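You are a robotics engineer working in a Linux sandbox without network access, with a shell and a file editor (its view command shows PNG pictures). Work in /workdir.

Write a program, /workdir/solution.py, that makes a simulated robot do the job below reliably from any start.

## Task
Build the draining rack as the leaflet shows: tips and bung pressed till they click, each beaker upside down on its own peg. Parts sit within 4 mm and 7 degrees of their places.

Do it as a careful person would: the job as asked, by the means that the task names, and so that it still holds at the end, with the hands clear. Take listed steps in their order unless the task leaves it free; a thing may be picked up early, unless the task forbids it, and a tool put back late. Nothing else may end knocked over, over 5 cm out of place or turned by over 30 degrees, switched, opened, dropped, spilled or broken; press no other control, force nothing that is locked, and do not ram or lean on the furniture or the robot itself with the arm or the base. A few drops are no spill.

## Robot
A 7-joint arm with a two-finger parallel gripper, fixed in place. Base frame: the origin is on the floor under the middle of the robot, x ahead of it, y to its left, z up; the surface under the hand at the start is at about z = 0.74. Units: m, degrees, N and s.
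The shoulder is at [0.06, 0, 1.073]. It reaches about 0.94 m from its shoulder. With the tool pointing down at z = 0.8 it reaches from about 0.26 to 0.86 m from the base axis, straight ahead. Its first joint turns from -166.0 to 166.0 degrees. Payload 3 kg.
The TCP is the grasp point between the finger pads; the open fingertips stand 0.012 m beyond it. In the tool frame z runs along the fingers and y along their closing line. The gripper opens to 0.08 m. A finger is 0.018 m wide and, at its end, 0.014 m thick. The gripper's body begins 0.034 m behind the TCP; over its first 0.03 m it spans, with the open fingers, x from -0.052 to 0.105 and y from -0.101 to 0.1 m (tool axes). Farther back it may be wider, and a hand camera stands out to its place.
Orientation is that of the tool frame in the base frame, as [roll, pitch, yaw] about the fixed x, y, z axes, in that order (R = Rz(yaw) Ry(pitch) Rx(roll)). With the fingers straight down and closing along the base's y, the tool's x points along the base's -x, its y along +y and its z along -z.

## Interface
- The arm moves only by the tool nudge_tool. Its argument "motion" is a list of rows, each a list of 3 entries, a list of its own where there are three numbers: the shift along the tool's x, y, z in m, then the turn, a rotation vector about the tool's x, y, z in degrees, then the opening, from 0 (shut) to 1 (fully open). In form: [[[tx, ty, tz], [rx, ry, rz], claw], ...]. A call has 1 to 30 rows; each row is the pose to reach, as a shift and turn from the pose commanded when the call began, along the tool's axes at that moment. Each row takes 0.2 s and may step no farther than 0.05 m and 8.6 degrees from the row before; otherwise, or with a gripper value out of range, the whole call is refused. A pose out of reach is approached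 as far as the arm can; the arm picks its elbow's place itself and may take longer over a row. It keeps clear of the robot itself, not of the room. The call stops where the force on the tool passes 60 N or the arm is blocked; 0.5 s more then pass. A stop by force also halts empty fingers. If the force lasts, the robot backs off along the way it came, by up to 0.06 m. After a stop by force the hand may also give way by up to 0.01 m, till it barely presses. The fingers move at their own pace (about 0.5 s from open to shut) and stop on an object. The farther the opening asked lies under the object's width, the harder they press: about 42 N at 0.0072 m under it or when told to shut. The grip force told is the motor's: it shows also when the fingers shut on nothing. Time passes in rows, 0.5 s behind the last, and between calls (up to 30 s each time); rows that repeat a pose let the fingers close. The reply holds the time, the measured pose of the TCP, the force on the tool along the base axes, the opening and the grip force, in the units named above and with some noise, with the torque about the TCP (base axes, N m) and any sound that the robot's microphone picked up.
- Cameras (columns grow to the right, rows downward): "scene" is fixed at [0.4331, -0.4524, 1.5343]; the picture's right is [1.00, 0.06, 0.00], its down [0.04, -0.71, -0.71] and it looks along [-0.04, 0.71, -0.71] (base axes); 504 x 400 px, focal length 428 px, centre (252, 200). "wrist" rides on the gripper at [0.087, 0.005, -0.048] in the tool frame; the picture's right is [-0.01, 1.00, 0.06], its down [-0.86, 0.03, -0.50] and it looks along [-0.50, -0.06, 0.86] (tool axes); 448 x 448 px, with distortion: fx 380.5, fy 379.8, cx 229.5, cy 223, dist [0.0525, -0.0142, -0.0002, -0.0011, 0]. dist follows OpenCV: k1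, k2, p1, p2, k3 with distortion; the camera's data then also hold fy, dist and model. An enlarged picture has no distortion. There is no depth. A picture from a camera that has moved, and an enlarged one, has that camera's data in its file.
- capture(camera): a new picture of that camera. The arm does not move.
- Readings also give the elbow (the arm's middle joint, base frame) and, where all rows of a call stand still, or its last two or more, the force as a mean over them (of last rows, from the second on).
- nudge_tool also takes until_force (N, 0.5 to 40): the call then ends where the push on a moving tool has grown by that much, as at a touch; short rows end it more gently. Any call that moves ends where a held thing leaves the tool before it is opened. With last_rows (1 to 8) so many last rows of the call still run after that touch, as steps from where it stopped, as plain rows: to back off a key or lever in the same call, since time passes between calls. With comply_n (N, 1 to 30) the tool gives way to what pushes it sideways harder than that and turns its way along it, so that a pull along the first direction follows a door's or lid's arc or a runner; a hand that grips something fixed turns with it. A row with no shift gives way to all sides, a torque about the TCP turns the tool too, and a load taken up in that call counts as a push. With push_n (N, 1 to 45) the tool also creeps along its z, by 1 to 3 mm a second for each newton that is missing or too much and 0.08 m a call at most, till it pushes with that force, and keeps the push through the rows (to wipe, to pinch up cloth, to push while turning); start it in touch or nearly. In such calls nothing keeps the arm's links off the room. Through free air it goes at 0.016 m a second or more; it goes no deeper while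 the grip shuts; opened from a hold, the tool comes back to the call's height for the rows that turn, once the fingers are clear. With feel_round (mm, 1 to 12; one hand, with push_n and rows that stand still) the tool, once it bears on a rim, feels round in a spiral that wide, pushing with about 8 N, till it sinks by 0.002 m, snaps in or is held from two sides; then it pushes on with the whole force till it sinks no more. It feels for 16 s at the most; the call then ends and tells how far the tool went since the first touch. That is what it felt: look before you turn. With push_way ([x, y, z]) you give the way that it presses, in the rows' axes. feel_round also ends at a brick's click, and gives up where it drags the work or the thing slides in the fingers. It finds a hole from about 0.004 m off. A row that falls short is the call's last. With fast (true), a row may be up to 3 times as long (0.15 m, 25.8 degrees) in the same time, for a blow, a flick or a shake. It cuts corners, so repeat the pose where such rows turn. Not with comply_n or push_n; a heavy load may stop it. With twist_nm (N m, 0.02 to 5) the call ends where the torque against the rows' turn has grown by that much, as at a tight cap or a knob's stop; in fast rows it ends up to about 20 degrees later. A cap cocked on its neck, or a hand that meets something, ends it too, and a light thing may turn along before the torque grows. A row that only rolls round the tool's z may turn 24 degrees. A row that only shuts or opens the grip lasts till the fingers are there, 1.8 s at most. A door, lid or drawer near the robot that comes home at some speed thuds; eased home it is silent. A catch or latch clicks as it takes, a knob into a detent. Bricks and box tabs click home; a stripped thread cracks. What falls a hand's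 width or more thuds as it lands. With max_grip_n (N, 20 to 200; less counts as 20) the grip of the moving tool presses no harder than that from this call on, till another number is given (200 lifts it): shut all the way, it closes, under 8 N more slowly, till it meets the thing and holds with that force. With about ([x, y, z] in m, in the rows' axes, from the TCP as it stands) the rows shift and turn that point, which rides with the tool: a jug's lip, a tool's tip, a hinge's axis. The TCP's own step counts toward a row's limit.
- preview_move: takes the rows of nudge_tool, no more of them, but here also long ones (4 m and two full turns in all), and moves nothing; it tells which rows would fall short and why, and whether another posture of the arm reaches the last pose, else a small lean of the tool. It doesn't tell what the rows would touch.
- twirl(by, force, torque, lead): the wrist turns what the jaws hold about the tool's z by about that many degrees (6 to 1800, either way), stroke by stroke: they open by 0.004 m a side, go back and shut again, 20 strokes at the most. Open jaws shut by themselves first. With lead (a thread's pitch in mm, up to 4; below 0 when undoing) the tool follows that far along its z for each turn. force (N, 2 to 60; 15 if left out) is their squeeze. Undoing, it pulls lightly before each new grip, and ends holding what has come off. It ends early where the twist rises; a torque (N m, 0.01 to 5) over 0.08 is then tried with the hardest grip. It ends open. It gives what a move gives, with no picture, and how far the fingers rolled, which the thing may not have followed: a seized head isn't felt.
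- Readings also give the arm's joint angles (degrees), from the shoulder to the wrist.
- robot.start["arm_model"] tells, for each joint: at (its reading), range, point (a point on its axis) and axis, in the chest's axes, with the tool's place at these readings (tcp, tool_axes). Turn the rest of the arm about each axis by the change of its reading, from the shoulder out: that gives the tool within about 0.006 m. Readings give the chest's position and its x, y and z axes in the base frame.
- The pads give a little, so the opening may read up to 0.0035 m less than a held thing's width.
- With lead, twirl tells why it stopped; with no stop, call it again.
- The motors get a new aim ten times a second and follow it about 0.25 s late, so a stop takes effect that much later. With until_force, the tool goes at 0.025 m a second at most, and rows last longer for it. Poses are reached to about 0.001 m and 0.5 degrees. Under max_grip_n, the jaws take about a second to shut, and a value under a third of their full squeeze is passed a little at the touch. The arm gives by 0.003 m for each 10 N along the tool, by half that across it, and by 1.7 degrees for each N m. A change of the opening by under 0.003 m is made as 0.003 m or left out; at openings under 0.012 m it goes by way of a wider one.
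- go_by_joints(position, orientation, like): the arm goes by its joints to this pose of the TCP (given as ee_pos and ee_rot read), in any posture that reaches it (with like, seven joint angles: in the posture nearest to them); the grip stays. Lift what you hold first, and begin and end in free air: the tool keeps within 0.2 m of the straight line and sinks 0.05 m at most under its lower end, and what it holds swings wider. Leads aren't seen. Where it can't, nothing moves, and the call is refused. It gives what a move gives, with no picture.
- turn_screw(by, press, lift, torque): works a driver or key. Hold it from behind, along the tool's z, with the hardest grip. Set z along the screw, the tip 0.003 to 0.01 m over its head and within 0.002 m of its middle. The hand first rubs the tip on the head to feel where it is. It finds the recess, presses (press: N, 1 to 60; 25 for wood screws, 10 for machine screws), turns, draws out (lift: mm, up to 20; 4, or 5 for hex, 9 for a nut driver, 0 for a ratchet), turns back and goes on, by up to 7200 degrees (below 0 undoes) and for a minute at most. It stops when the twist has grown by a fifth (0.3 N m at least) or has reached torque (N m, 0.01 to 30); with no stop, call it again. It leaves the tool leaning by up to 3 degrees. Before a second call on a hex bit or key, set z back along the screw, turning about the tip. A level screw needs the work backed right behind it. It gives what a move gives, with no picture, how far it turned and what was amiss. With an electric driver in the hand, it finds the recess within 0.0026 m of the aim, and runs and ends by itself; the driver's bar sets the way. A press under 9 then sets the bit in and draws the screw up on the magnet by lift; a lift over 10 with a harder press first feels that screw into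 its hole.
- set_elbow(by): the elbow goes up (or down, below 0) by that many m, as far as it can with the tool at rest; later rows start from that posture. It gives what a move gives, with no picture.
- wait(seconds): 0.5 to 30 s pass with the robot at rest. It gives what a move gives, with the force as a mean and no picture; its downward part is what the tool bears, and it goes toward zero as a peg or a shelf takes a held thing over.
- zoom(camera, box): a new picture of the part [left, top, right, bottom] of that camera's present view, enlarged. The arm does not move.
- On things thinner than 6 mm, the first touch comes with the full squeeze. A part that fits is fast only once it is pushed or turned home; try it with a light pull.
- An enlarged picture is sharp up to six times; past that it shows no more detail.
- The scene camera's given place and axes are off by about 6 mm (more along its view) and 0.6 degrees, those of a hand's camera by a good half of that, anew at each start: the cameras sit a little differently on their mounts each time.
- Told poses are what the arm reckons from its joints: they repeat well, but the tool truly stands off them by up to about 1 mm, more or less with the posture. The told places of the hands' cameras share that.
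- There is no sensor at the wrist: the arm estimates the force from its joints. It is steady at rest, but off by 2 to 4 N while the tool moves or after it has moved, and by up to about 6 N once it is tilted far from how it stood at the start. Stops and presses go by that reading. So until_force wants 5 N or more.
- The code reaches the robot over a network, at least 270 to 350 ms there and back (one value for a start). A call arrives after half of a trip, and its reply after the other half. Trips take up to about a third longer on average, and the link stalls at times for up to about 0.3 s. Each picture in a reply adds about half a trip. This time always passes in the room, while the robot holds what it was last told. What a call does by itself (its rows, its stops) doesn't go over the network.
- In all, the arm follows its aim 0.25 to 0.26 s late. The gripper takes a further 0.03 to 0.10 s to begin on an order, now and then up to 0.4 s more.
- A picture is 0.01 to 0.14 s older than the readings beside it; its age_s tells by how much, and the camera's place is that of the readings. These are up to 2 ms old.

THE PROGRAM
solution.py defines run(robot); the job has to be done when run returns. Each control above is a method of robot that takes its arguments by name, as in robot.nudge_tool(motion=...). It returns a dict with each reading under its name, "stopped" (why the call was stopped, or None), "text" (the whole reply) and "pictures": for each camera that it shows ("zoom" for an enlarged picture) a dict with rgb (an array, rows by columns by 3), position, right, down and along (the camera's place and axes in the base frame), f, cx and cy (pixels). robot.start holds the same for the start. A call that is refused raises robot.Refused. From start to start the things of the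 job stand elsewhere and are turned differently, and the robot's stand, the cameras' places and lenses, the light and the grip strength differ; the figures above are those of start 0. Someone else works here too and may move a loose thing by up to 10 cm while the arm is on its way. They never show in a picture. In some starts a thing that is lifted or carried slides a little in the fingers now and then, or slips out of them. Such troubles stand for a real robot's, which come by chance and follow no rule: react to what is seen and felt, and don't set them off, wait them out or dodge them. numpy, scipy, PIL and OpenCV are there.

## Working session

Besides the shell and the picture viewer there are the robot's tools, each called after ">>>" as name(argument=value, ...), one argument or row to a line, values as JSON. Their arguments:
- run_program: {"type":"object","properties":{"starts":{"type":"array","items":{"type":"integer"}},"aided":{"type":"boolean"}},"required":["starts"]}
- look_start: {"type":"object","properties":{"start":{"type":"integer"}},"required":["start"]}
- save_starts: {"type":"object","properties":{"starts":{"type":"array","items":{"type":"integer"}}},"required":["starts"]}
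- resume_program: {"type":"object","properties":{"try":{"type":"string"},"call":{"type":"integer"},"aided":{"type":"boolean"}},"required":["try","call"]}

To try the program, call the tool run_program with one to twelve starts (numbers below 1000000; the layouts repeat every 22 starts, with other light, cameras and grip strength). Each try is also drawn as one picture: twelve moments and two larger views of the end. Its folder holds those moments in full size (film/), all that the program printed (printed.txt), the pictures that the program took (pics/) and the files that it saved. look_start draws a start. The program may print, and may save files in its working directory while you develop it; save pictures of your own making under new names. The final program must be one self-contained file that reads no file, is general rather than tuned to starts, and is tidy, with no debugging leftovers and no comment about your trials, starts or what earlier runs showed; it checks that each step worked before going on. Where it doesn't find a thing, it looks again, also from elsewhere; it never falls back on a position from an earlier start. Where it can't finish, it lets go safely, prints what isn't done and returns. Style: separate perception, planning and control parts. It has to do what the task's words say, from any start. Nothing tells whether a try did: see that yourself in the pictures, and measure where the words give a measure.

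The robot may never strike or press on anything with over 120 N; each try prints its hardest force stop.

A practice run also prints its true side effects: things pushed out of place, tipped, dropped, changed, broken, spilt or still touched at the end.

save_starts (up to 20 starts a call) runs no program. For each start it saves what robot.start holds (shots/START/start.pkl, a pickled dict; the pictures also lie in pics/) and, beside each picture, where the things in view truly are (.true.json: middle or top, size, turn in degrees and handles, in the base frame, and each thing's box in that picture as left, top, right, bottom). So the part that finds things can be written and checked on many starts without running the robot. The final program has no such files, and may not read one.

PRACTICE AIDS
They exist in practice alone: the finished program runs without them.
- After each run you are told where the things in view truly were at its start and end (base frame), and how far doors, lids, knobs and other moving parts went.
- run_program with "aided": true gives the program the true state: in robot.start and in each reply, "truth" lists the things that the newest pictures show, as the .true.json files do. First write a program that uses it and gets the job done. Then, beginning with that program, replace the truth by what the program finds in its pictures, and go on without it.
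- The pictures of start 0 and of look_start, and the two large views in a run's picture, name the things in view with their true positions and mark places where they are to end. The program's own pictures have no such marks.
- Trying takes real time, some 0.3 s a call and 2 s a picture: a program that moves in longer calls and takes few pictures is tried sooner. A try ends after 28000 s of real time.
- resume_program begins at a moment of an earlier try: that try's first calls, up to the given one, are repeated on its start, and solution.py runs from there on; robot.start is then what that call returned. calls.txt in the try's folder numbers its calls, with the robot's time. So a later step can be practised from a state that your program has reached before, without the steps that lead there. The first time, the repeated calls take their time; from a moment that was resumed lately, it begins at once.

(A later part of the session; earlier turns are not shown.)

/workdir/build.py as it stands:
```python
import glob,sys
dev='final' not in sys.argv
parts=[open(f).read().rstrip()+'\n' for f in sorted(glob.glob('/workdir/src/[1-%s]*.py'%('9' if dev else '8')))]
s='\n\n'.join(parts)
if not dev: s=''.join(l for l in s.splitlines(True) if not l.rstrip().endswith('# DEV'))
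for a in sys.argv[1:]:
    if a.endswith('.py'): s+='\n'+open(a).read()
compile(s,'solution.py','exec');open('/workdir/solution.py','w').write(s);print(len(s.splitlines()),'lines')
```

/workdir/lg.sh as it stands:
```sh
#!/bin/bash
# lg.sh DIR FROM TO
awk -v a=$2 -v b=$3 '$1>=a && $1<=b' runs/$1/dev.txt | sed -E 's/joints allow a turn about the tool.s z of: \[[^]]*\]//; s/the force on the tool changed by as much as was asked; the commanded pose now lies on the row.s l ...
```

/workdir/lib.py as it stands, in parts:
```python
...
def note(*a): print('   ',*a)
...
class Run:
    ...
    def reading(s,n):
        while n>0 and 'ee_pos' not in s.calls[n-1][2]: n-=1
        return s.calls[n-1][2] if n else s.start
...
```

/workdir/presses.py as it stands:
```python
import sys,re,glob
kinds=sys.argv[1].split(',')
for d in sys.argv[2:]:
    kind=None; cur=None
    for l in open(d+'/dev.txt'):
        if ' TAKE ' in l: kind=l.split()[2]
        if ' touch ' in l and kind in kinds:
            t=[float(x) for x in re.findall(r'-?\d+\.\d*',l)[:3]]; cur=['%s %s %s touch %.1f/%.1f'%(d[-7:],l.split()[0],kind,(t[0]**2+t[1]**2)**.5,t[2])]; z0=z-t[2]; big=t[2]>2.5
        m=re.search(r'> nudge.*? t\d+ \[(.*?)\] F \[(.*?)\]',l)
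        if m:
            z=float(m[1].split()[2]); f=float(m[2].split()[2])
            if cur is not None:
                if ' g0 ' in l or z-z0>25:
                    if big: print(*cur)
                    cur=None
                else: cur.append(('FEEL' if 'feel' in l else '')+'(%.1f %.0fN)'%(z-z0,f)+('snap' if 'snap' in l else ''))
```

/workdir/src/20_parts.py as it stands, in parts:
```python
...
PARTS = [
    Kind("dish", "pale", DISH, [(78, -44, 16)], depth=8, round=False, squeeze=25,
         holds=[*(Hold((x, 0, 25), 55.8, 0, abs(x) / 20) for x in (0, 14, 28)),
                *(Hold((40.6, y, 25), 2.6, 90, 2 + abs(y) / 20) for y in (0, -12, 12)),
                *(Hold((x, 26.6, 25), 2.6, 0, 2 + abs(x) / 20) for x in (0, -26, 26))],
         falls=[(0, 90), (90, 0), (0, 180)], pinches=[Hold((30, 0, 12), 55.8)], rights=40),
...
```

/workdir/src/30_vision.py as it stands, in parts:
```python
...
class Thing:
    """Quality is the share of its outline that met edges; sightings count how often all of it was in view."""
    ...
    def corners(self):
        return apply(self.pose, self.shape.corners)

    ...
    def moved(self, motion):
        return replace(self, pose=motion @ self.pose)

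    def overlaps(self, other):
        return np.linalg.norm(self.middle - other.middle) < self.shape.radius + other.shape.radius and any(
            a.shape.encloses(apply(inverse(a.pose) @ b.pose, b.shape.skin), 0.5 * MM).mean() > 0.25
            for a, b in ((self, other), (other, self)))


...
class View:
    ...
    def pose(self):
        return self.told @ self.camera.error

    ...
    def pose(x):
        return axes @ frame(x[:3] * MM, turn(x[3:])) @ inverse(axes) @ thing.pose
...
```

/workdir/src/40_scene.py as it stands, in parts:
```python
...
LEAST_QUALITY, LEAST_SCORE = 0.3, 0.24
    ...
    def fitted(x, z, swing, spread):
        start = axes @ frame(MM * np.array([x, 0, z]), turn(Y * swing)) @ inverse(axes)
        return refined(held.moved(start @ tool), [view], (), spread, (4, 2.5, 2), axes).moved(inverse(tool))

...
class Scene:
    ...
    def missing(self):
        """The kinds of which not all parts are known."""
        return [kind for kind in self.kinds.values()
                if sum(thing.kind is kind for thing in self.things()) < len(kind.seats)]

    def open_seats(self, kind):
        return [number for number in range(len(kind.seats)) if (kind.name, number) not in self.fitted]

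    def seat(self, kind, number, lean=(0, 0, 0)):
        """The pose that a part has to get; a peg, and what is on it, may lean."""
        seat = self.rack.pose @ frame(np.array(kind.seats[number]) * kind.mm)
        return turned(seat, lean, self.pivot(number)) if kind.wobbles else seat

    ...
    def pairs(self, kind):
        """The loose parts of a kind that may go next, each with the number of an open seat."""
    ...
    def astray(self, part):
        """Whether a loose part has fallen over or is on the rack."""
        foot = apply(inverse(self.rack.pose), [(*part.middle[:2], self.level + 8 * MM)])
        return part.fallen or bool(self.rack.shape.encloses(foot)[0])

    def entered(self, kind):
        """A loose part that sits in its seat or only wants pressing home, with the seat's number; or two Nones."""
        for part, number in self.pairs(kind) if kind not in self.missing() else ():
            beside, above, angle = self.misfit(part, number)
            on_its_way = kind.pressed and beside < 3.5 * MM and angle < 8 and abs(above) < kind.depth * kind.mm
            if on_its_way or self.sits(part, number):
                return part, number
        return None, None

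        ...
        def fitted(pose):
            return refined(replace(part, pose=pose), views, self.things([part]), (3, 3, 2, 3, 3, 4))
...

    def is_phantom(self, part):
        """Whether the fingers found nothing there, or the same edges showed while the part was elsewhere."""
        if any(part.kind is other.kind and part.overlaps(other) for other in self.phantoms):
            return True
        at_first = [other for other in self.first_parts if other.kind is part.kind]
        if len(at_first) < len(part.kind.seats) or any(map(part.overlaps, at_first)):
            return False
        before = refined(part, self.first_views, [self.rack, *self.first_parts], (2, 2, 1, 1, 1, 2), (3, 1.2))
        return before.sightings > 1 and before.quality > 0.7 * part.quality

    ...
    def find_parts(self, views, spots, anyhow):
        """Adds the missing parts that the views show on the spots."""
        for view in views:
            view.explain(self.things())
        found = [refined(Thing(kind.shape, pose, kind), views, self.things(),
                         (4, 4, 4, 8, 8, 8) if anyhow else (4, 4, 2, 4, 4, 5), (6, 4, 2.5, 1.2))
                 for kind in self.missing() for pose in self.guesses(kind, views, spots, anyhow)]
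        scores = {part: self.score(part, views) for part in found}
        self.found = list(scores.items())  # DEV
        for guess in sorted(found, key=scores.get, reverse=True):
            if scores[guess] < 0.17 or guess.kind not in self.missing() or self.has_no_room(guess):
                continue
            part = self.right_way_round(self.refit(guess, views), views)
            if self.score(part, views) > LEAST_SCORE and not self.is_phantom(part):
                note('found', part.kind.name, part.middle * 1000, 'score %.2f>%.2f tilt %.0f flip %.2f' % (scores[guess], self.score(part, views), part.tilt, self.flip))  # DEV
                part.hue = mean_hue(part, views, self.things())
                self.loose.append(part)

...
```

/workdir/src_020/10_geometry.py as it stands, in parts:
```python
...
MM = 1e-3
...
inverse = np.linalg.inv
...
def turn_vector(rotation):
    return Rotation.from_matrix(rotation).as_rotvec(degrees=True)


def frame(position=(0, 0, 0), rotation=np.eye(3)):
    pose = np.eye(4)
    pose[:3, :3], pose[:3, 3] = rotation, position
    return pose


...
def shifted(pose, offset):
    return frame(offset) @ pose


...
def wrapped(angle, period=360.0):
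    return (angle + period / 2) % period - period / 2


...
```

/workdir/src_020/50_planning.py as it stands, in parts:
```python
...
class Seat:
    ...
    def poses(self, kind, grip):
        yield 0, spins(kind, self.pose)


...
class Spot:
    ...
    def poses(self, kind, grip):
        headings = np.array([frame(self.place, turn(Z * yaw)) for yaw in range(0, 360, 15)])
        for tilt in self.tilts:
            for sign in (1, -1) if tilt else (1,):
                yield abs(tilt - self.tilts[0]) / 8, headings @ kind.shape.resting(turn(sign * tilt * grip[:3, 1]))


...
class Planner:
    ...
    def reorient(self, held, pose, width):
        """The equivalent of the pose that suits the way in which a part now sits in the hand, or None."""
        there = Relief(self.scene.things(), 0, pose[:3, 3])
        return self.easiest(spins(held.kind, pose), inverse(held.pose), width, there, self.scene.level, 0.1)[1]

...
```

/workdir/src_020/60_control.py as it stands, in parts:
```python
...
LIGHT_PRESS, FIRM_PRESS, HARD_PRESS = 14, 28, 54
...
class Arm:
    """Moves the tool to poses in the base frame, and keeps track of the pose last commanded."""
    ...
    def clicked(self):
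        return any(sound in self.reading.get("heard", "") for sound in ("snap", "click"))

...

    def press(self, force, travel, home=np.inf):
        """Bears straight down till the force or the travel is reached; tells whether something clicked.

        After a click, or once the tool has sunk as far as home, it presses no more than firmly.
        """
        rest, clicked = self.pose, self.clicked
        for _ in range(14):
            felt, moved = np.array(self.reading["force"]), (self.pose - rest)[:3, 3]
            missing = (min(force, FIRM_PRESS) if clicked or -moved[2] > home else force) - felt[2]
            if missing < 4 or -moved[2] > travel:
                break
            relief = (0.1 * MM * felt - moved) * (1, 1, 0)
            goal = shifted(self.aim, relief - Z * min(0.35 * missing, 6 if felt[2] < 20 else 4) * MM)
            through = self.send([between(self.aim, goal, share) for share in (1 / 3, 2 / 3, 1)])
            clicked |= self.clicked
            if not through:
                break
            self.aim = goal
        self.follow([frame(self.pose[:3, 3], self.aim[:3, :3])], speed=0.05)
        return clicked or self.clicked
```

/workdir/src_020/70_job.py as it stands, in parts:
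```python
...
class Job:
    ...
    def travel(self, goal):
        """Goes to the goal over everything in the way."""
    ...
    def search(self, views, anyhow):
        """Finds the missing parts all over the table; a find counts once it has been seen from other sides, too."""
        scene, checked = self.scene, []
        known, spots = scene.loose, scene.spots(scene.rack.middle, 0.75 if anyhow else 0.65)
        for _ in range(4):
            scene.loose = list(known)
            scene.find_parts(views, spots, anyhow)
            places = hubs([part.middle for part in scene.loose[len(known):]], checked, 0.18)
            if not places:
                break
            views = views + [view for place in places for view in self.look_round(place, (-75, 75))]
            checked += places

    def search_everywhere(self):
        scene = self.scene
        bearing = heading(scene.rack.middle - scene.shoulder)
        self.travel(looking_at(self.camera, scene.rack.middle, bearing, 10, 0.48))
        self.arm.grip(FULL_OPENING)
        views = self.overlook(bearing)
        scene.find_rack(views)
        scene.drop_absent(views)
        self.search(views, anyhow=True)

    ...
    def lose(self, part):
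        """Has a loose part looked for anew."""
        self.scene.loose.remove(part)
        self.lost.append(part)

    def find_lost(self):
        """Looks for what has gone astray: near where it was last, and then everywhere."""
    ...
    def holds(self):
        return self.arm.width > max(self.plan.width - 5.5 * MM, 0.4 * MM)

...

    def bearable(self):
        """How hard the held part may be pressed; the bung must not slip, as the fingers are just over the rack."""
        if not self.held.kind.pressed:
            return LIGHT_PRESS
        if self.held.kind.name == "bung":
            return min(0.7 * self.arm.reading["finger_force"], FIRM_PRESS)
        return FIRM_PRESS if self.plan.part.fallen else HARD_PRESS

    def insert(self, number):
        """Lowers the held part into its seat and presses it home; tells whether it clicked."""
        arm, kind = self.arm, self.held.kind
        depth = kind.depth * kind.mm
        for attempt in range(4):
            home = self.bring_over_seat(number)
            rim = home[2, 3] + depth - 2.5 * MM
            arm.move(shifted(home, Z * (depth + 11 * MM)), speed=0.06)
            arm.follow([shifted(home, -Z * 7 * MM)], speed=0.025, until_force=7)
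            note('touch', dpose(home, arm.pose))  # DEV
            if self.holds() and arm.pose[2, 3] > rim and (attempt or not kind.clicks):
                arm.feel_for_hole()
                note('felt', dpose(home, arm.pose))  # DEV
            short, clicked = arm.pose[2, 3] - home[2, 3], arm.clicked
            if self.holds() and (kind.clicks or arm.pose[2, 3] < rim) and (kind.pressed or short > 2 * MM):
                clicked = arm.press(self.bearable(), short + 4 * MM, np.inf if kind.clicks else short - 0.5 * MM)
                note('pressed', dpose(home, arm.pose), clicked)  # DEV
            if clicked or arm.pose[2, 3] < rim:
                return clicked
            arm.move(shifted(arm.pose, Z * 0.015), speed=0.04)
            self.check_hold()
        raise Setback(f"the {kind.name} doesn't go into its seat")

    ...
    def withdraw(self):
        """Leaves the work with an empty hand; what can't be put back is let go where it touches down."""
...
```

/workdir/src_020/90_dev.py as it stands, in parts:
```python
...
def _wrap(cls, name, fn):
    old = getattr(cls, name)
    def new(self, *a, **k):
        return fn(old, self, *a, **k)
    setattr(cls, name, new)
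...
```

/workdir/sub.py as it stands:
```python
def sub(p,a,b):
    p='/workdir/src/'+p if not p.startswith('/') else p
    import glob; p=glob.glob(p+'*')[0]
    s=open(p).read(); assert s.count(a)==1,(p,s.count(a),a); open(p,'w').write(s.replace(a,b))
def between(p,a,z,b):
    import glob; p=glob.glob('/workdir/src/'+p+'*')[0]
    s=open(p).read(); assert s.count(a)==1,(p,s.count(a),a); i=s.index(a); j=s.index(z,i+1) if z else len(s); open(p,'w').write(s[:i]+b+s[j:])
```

```bash
cd /workdir && cp src_020/* src/ && python3 /tmp/e1.py && diff -r src src_020 | grep -c '^[<>]'; grep -c "def explain" src/30_vision.py; ./lg.sh 020_start45 96 112 | cut -c1-170; ./lg.sh 020_start55 85 100 | cut -c1-170
```

```text
51
1
 96 > nudge 25 t242 [527.1 317.3 799.2] F [-2.2 -0.6 1.1] w19.0 g33 j3 -41
 97 hand bung 0 w 19.0 r 0.81 | [0.1 -0. -0. ] [-0. 0. -0.] q 0.84 | [0.1 0. -0.1] [-0. 0.1 0. ] q 0.87 | [0.4 0. -0.2] [-0. 0.1 0. ] q 0.87
 97 rack [-1.5 0.9 0.7] [0. 0. -0.3] q 0.74 s 0.18
 98 > nudge 1 t244 [525.1 318.8 795.8] F [-1.8 -0.9 0.7] w19.0 g32 j3 -40
 99 > nudge 7 {'until_force': 7} t245 [525.9 319.1 785.3] F [-2.2 0.3 2.9] w19.0 g33 j3 -39 stopped in row 6: TOUCH
 99 touch [0.4 0.4 6.4] [0.1 0.1 -0.2]
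100 > nudge 3 t247 [525.8 319. 783.7] F [-1.7 -0.1 12.8] w19.0 g33 j3 -38
101 > nudge 3 t248 [526.1 318.3 782.3] F [-3.5 -3. 19.6] w19.0 g33 j3 -38
102 > nudge 2 t250 [526. 318.2 782.4] F [-0.3 2.4 3.4] w19.0 g33 j3 -38
102 pressed [0.5 -0.5 3.5] [0.3 0.2 -0.2] False
103 > nudge 2 t251 [526. 317.4 781.2] F [-0.6 1.3 1.3] w29.0 g0 j3 -38
104 > nudge 6 t253 [524.9 318.1 830.1] F [-0.5 -1.6 -1.3] w29.0 g0 j3 -44
106 > nudge 3 t255 [525.1 317.8 890.6] F [-2.6 0.7 -1.3] w29.0 g0 j3 -52
107 > go_by 0 t258 [482.9 267. 938.7] F [-2. 0.4 -1.3] w29.0 g0 j3 -3
108 rack [0.5 -0.2 -0.1] [0. -0. 0.] q 0.65 s 0.85
108 update bung True 2 [0.1 0. 0.3] [0.2 0.9 0.6] q 0.77 z 21.2 tilt 1.2
108 TOP PRESS [0.3 3.9 1.2] False
109 > nudge 2 t260 [482.9 267.1 938.4] F [-2.1 0.4 -1.2] w0.0 g26 j3 -3
110 > nudge 15 t264 [526.2 318.8 808. ] F [-0.8 -1.3 -0.1] w0.0 g26 j3 -11
111 > nudge 9 {'until_force': 7} t266 [526.2 318.7 794.1] F [-2. -1.1 3.2] w0.0 g26 j3 -11 stopped in row 6: TOUCH
112 > nudge 3 t268 [526.3 318.8 794.1] F [-5.3 -3.2 14.5] w0.0 g26 j3 -11
 85 > nudge 1 t219 [437.2 547.1 795.2] F [-0.6 0.9 0.3] w18.3 g44 j3 -7
 86 > nudge 7 {'until_force': 7} t221 [437.5 547.9 784.4] F [-0.9 0.5 1.9] w18.3 g44 j3 -6 stopped in row 6: TOUCH
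 86 touch [1.3 0.6 6.2] [0.2 -0.1 0.1]
 87 > nudge 3 t222 [437.4 548.3 783. ] F [-0.3 0.7 9. ] w18.3 g44 j3 -6
 88 > nudge 3 t224 [437.3 548.7 782.3] F [-2.6 -1.7 20.1] w18.3 g44 j3 -6
 89 > nudge 3 t225 [437.1 548.6 781.3] F [-2.5 -3.6 22.7] w18.3 g44 j3 -6
 90 > nudge 3 t227 [437.2 548.6 781. ] F [-4.6 -2.9 26.2] w18.3 g44 j3 -6
 91 > nudge 3 t228 [436.9 548.7 781.3] F [1.7 0.3 3.2] w18.3 g44 j3 -6
 91 pressed [0.7 1.4 3.1] [0.2 -0.2 0.1] False
 92 > nudge 2 t230 [436.4 547.6 780.2] F [0.2 1. 0.5] w28.5 g0 j3 -6
 93 > nudge 6 t232 [436.5 548.5 829.7] F [-0.2 0.8 0. ] w28.5 g0 j3 -6
 95 > nudge 13 t236 [370. 586.3 936.3] F [-0.2 1.2 -0.2] w28.5 g0 j3 -25
 96 rack [0.2 0.8 -0.3] [-0. 0. 0.1] q 0.80 s 0.56
 96 update bung True 2 [-0.8 -0.4 -0. ] [-0.1 -0.6 0.1] q 0.82 z 19.5 tilt 0.9
 96 TOP PRESS [0.1 3.3 0.9] False
 97 > nudge 2 t239 [370.2 586.2 936.2] F [-0.1 1.2 -0.2] w0.0 g32 j3 -25
 98 > nudge 11 t242 [436.8 548.7 807. ] F [-0.1 0.5 -0.3] w0.0 g32 j3 -9
 99 > nudge 9 {'until_force': 7} t244 [437. 549.1 792.8] F [-0.9 -0.1 3.6] w0.0 g31 j3 -9 stopped in row 6: TOUCH
100 > nudge 3 t246 [437.5 549.6 793.1] F [-1.7 -2. 13.4] w0.0 g31 j3 -9
```

```bash
cd /workdir && cat > /tmp/e2.py <<'E'
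from sub import *
sub('60','''    def press(self, force, travel, home=np.inf):''','''    def press(self, force, travel, home=np.inf, at_home=FIRM_PRESS):''')
sub('60','''it presses no more than firmly.''','''it presses no harder than at_home.''')
sub('60','''min(force, FIRM_PRESS) if clicked''','''min(force, at_home) if clicked''')
between('70','''    def bearable(self):''','''    def insert(self''','''    def press_home(self, short):
        """Presses the held part down what it is short of its seat; tells whether it clicked.

        The bung must not slip between the pads once it is down, as the fingers are just over the rack then.
        """
        arm, kind = self.arm, self.held.kind
        force = LIGHT_PRESS if not kind.pressed else FIRM_PRESS if self.plan.part.fallen else HARD_PRESS
        if kind.name == "bung":
            return arm.press(force, short + MM, short - 1.5 * MM, min(0.7 * arm.reading["finger_force"], FIRM_PRESS))
        return arm.press(force, short + 4 * MM, np.inf if kind.clicks else short - 0.5 * MM)

''')
sub('70','''clicked = arm.press(self.bearable(), short + 4 * MM, np.inf if kind.clicks else short - 0.5 * MM)''','''clicked = self.press_home(short)''')
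sub('70','''arm.pose[2, 3] > rim and (attempt or not kind.clicks):''','''arm.pose[2, 3] > rim and not kind.clicks:''')
sub('70','''        for attempt in range(4):
            home = self''','''        for _ in range(4):
            home = self''')
sub('40','''            on_its_way = kind.pressed and beside < 3.5 * MM and angle < 8 and abs(above) < kind.depth * kind.mm
''','''            on_its_way = kind.pressed and beside < 3.5 * MM and angle < 8 and abs(above) < reach
''')
sub('40','''        for part, number in self.pairs(kind) if kind not in self.missing() else ():
''','''        reach = kind.depth * kind.mm + 2 * MM * kind.clicks
        for part, number in self.pairs(kind) if kind not in self.missing() else ():
''')
E
python3 /tmp/e2.py; grep -h FEEL <(python3 presses.py tip runs/020* runs/014*) | cut -c1-200; python3 presses.py tip runs/020* | cut -c1-160 | head -30
```

```text
start36 335 tip touch 0.8/3.0 (0.5 8N) (-0.3 17N) (-0.3 24N) (-0.2 2N)
start36 373 tip touch 0.8/3.1 (0.2 7N) (-0.4 18N) (-0.5 26N) (-0.2 1N)
start36 420 tip touch 0.5/3.7 (-0.3 7N)snap (-0.5 20N) (-0.8 27N) (-0.6 1N)
start44 353 tip touch 1.3/6.1 (4.0 10N) (-0.6 12N)snap (-0.9 20N) (-1.0 26N) (-0.7 3N)
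start44 380 tip touch 0.4/5.6 (5.3 10N) (4.1 16N) (0.1 21N)snap (-0.2 27N) (0.7 0N)
start44 405 tip touch 0.3/5.1 (4.5 9N) (-0.3 10N)snap (-2.4 18N) (-7.0 15N) (-6.6 -1N)
start44 431 tip touch 0.6/4.3 (3.5 10N) (-1.5 12N)snap (-5.3 12N) (-4.9 -1N)
start45 394 tip touch 0.6/6.5 (4.2 8N) (-0.9 10N)snap (-0.9 20N) (-0.9 24N) (-0.9 2N)
start45 418 tip touch 0.8/6.6 (5.0 9N) (-0.6 12N)snap (-0.4 20N) (-0.4 25N) (-0.4 2N)
start45 443 tip touch 0.5/6.0 (3.5 8N) (-1.0 11N)snap (-1.0 21N) (-1.1 24N) (-1.0 1N)
start45 468 tip touch 0.4/5.7 (3.8 9N) (-1.1 13N)snap (-1.2 20N) (-1.1 26N) (-1.1 2N)
start48 357 tip touch 0.4/5.5 (3.6 12N) (-0.6 12N)snap (-0.6 22N) (-0.9 28N) (-0.8 2N)
start48 382 tip touch 0.4/5.7 (3.5 11N) (-0.9 14N)snap (-0.9 23N) (-0.9 27N) (-0.9 4N)
start48 419 tip touch 0.5/4.4 (4.3 11N) (-0.7 13N)snap (-0.8 23N) (-0.9 25N) (-0.0 1N)
start48 443 tip touch 0.2/4.4 (4.1 11N) (-0.7 13N)snap (-0.8 23N) (-1.2 26N) (-1.0 0N)
start50 335 tip touch 0.8/7.2 (6.0 11N) (4.1 19N) (3.4 30N) (-0.8 28N)snap (-0.8 4N)
start50 360 tip touch 0.6/6.6 (5.4 12N) (3.2 21N) (-0.7 1N)snap (-0.7 0N)
start50 404 tip touch 0.2/6.9 (5.9 14N) (3.9 22N) (-0.5 20N)snap (-0.5 29N) (-0.4 3N)
start50 446 tip touch 0.4/6.3 (5.3 14N) (3.1 25N) (-1.1 25N)snap (-0.9 1N)
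start51 369 tip touch 1.6/7.2 (5.7 11N) (4.4 18N) (-1.0 20N)snap (-1.1 26N) (-1.0 3N)
start51 394 tip touch 0.6/6.8 (4.5 9N) (-1.0 11N)snap (-1.0 24N) (-1.3 26N) (-1.1 3N)
start51 439 tip touch 1.3/6.6 (4.4 10N) (-0.8 14N)snap (-1.4 24N) (-1.3 3N)
start51 464 tip touch 1.2/6.6 (5.2 12N) (2.9 23N) (-1.2 21N)snap (-1.5 25N) (-1.2 3N)
start52 357 tip touch 1.0/7.5 (6.1 8N) (5.3 17N) (3.4 24N) (2.9 29N) (-1.1 30N)snap (-1.0 1N)
start52 403 tip touch 0.8/6.8 (5.1 11N) (3.1 18N) (-1.4 21N)snap (-1.4 24N) (-1.2 1N)
start52 429 tip touch 1.3/7.3 (6.1 11N) (5.1 19N) (3.8 28N) (-2.1 24N) (-8.3 22N)snap (-8.2 2N)
start52 456 tip touch 0.3/5.1 (3.8 9N) (-1.0 11N)snap (-1.2 20N) (-1.4 26N) (-1.2 0N)
start53 339 tip touch 0.7/7.3 (5.0 11N) (-0.4 12N)snap (-0.3 24N) (-0.5 25N) (-0.4 4N)
start53 364 tip touch 1.1/5.8 (3.6 12N) (-0.4 16N)snap (-0.5 25N) (-0.7 4N)
start53 388 tip touch 1.3/3.5 (0.2 6N) (-0.4 17N) (-0.8 22N) (-1.0 26N) (-0.9 2N)
```

```bash
cd /workdir && for d in runs/01[0-4]* runs/020*; do [ -f $d/dev.txt ] && awk -v d=$(basename $d) '/TAKE/{k=$3;n=0;c++} /max_grip/{n=0;match($0,/t[0-9]+/);t0=substr($0,RSTART+1,RLENGTH-1)} /> nudge/{n++} /> nudge.*left the tool/{match($0,/t[0-9]+/);t=substr($0,RSTART+1,RLENGTH-1);match($0,/row [0-9]+/);print d,"take",c,k,"call",$1,"nth",n,"dt",t-t0,$4,substr($0,RSTART,RLENGTH)} /slipped out/{print d,"take",c,k,"slipped (no stop)",$1,n} END{print d,"takes",c > "/tmp/takes"}' $d/dev.txt; done; ls -d runs/01[0-4]* runs/020* | wc -l; cat runs/01[0-4]*/dev.txt runs/020*/dev.txt | grep -c max_grip
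```

```text
012_start5 take 1 dish call 50 nth 2 dt 2 5 row 5
012_start5 take 12 peg call 289 nth 2 dt 2 5 row 5
013_start5 take 18 beaker call 441 nth 3 dt 5 6 row 6
014_start24 take 12 peg slipped (no stop) 307 2
014_start30 take 15 tip call 387 nth 8 dt 28 17 row 15
020_start45 take 6 hoop call 176 nth 2 dt 2 5 row 5
020_start47 take 2 bung call 83 nth 3 dt 8 25 row 21
38
587
```

```bash
cd /workdir && cat > /tmp/e3.py <<'E'
from sub import *
between('40','''    def is_phantom(self, part):''','''        at_first = [other''','''    def least_score(self, part):
        """The score that a find needs; more where one like it has proved false."""
        return LEAST_SCORE + 0.12 * sum(part.kind is other.kind and part.overlaps(other) for other in self.phantoms)

    def is_background(self, part):
        """Whether the same edges showed while the part was still elsewhere."""
''')
sub('40','''> LEAST_SCORE and not self.is_phantom(part):''','''> self.least_score(part) and not self.is_background(part):''')
sub('70','''            self.scene.loose.remove(part)
            absent.append(part)
''','''            self.scene.loose.remove(part)
            absent.append(part)
        self.scene.phantoms += [part] * (not there)
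''')
E
python3 /tmp/e3.py
cat > drop.py <<'E'
# ---- forced drops (development) ----
_RNG = None; _DROP = {}; _JUNK = []; _DROPS = []
_KINDS = dict(dish=.5, bung=.7, grate=.5, hoop=1, pot=.5, insert=.5, peg=1, tip=1, beaker=1)
def _things(old, self, without=()):
    return old(self, without) + [j for j in _JUNK if j not in without]
_wrap(Scene, 'things', _things)
def _insert(old, self, number):
    global _RNG
    if _RNG is None:
        _RNG = np.random.default_rng(int(abs(self.arm.robot.start['ee_pos'][0]) * 1e4) + int(self.camera.told[0, 3] * 1e6) + SEED)
        for k in PARTS: _DROP[k.name] = int(_RNG.integers(len(k.seats))) if _RNG.random() < _KINDS[k.name] else -1
    kind, arm, scene = self.held.kind, self.arm, self.scene
    if _DROP[kind.name] == len(kind.seats) - len(scene.open_seats(kind)):
        _DROP[kind.name] = -1
        end = self.planner.reorient(self.held, scene.seat(kind, number), self.plan.width)
        goal = shifted(end @ inverse(self.held.pose), Z * (kind.depth * kind.mm + 0.015))
        def send(poses, **o):
            k = int(_RNG.integers(1, len(poses) + 1)); poses = (poses + [poses[-1]] * 3)[:k + 3]
            if len(poses) > 28:
                Arm.send(arm, poses[:-28]); poses = poses[-28:]
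            steps = [inverse(arm.aim) @ p for p in poses]
            rows = [[s[:3, 3].tolist(), turn_vector(s[:3, :3]).tolist(), 0.0 if i < len(poses) - 3 else (self.plan.width + 3 * MM) / 0.08] for i, s in enumerate(steps)]
            arm.reading = arm.robot.nudge_tool(motion=rows); arm.aim = arm.pose if arm.reading['stopped'] else poses[-1]
            Arm.send(arm, [arm.aim] * 2)
            p = self.held.moved(arm.pose)
            note('DROP', kind.name, p.middle * 1000, 'height %.0f' % ((p.corners[:, 2].min() - scene.level) * 1000), 'still held' * int(self.holds()))
            _DROPS.append([kind.name, len(_CALLS), '?'])
            return False
        arm.send = send
        try: self.travel(goal)
        finally: del arm.send
    return old(self, number)
_wrap(Job, 'insert', _insert)
def _skip(scene, name, number):
    kind = scene.kinds[name]
    scene.fitted[name, number] = Thing(kind.shape, frame((-3, -3, 0)), kind)
    mine = [p for p in scene.loose if p.kind is kind]
    if len(mine) > len(scene.open_seats(kind)):
        p = max(mine, key=lambda p: (scene.astray(p), -abs(wrapped(p.hue - scene.hues[number]))))
        scene.loose.remove(p); _JUNK.append(replace(p, kind=None))
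    nxt = dict(dish='grate', pot='insert', peg='tip', tip='beaker').get(name)
    if nxt: _skip(scene, nxt, number)
def _persist(old, self, kind):
    try:
        old(self, kind)
        if _DROPS and _DROPS[-1][2] == '?' and not any(p.kind is kind and self.scene.astray(p) for p in self.scene.loose): _DROPS[-1][2] = 'ok %d' % len(_CALLS)
    except Setback:
        note('FAILED', kind.name)
        if _DROPS and _DROPS[-1][2] == '?': _DROPS[-1][2] = 'FAIL %d' % len(_CALLS)
        else: _DROPS.append([kind.name, 'no drop', 'FAIL %d' % len(_CALLS)])
        self.withdraw(); self.held = None; self.lost = []
        _skip(self.scene, kind.name, self.scene.open_seats(kind)[0])
_wrap(Job, 'persist', _persist)
_SE = {}
def _se(old, self):
    key = len(self.scene.fitted); _SE[key] = _SE.get(key, 0) + 1
    if _SE[key] <= 1: old(self)
_wrap(Job, 'search_everywhere', _se)
_wrap(Scene, 'review', lambda *a: None)
def print(*a): note('PRINT', *a); 'Traceback' in str(a) or 'Error' in str(a) and _print(*a)
_run2 = run
def run(robot):
    _run2(robot); _print('; '.join('%s %s %s' % tuple(d) for d in _DROPS))
SEED = 1
E
python3 build.py drop.py; python3 t_plan.py runs/020_start44 | tail -3 | cut -c1-200; cat t_sur2.py | head -30
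```

```text
2254 lines
start44 DISH 6.8p10 BUNG 2.5 GRATE 2.5p20 HOOP 1.2 2.2 2.1 POT 0.1 INSERT 0.0 PEG 0.2 0.3 0.0 0.0 TIP 1.1 1.1 5.1p10h18 15.6h15x BEAKER 2.5p20 0.0 0.0 0.0 11s
from lib import *
import lib

for d in sys.argv[1:]:
    r=Run(d); last=r.states[0]['n'] if r.states else 99
    views=[r.view(n) for n in r.shots if n<=last][1:]; cam=r.camera; cam.learn_cast(views)
    t=time.time()
    sc=Scene(*calibrate(cam,views,0.74),r.kin.shoulder); sc.find_leaflet(views[:14]); t1=time.time(); sc.find_parts(views,sc.spots(sc.rack.middle,.65),False)
    print(d,'%.0f+%.0f s'%(t1-t,time.time()-t1),[k.name for k in sc.missing()],len(hubs([p.middle for p in sc.loose],[],.18)))
    print('  ',*['%s %.2f/%.0f/%.2f'%(k,min(sc.score(p,views) for p in sc.loose if p.kind.name==k),max(p.tilt for p in sc.loose if p.kind.name==k),max(f for n,f in sc.flips if n==k)) for k in sc.kinds])
```

```bash
cd /workdir && sed -i "s|    print('  ',\*.*|    print('  ',*['%s %.2f'%(k,min([sc.score(p,views) for p in sc.loose if p.kind.name==k] or [0])) for k in sc.kinds])|" t_sur2.py && python3 t_sur2.py 020_start44 020_start52 020_start36 | grep -v found
```

```text
020_start44 6+32 s [] 3
   dish 0.57 bung 0.63 grate 0.61 hoop 0.43 pot 0.53 insert 0.58 peg 0.42 tip 0.65 beaker 0.58
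020_start52 6+30 s [] 2
   dish 0.56 bung 0.73 grate 0.65 hoop 0.43 pot 0.45 insert 0.62 peg 0.43 tip 0.60 beaker 0.62
020_start36 6+38 s [] 3
   dish 0.50 bung 0.68 grate 0.59 hoop 0.38 pot 0.39 insert 0.57 peg 0.41 tip 0.63 beaker 0.58
```

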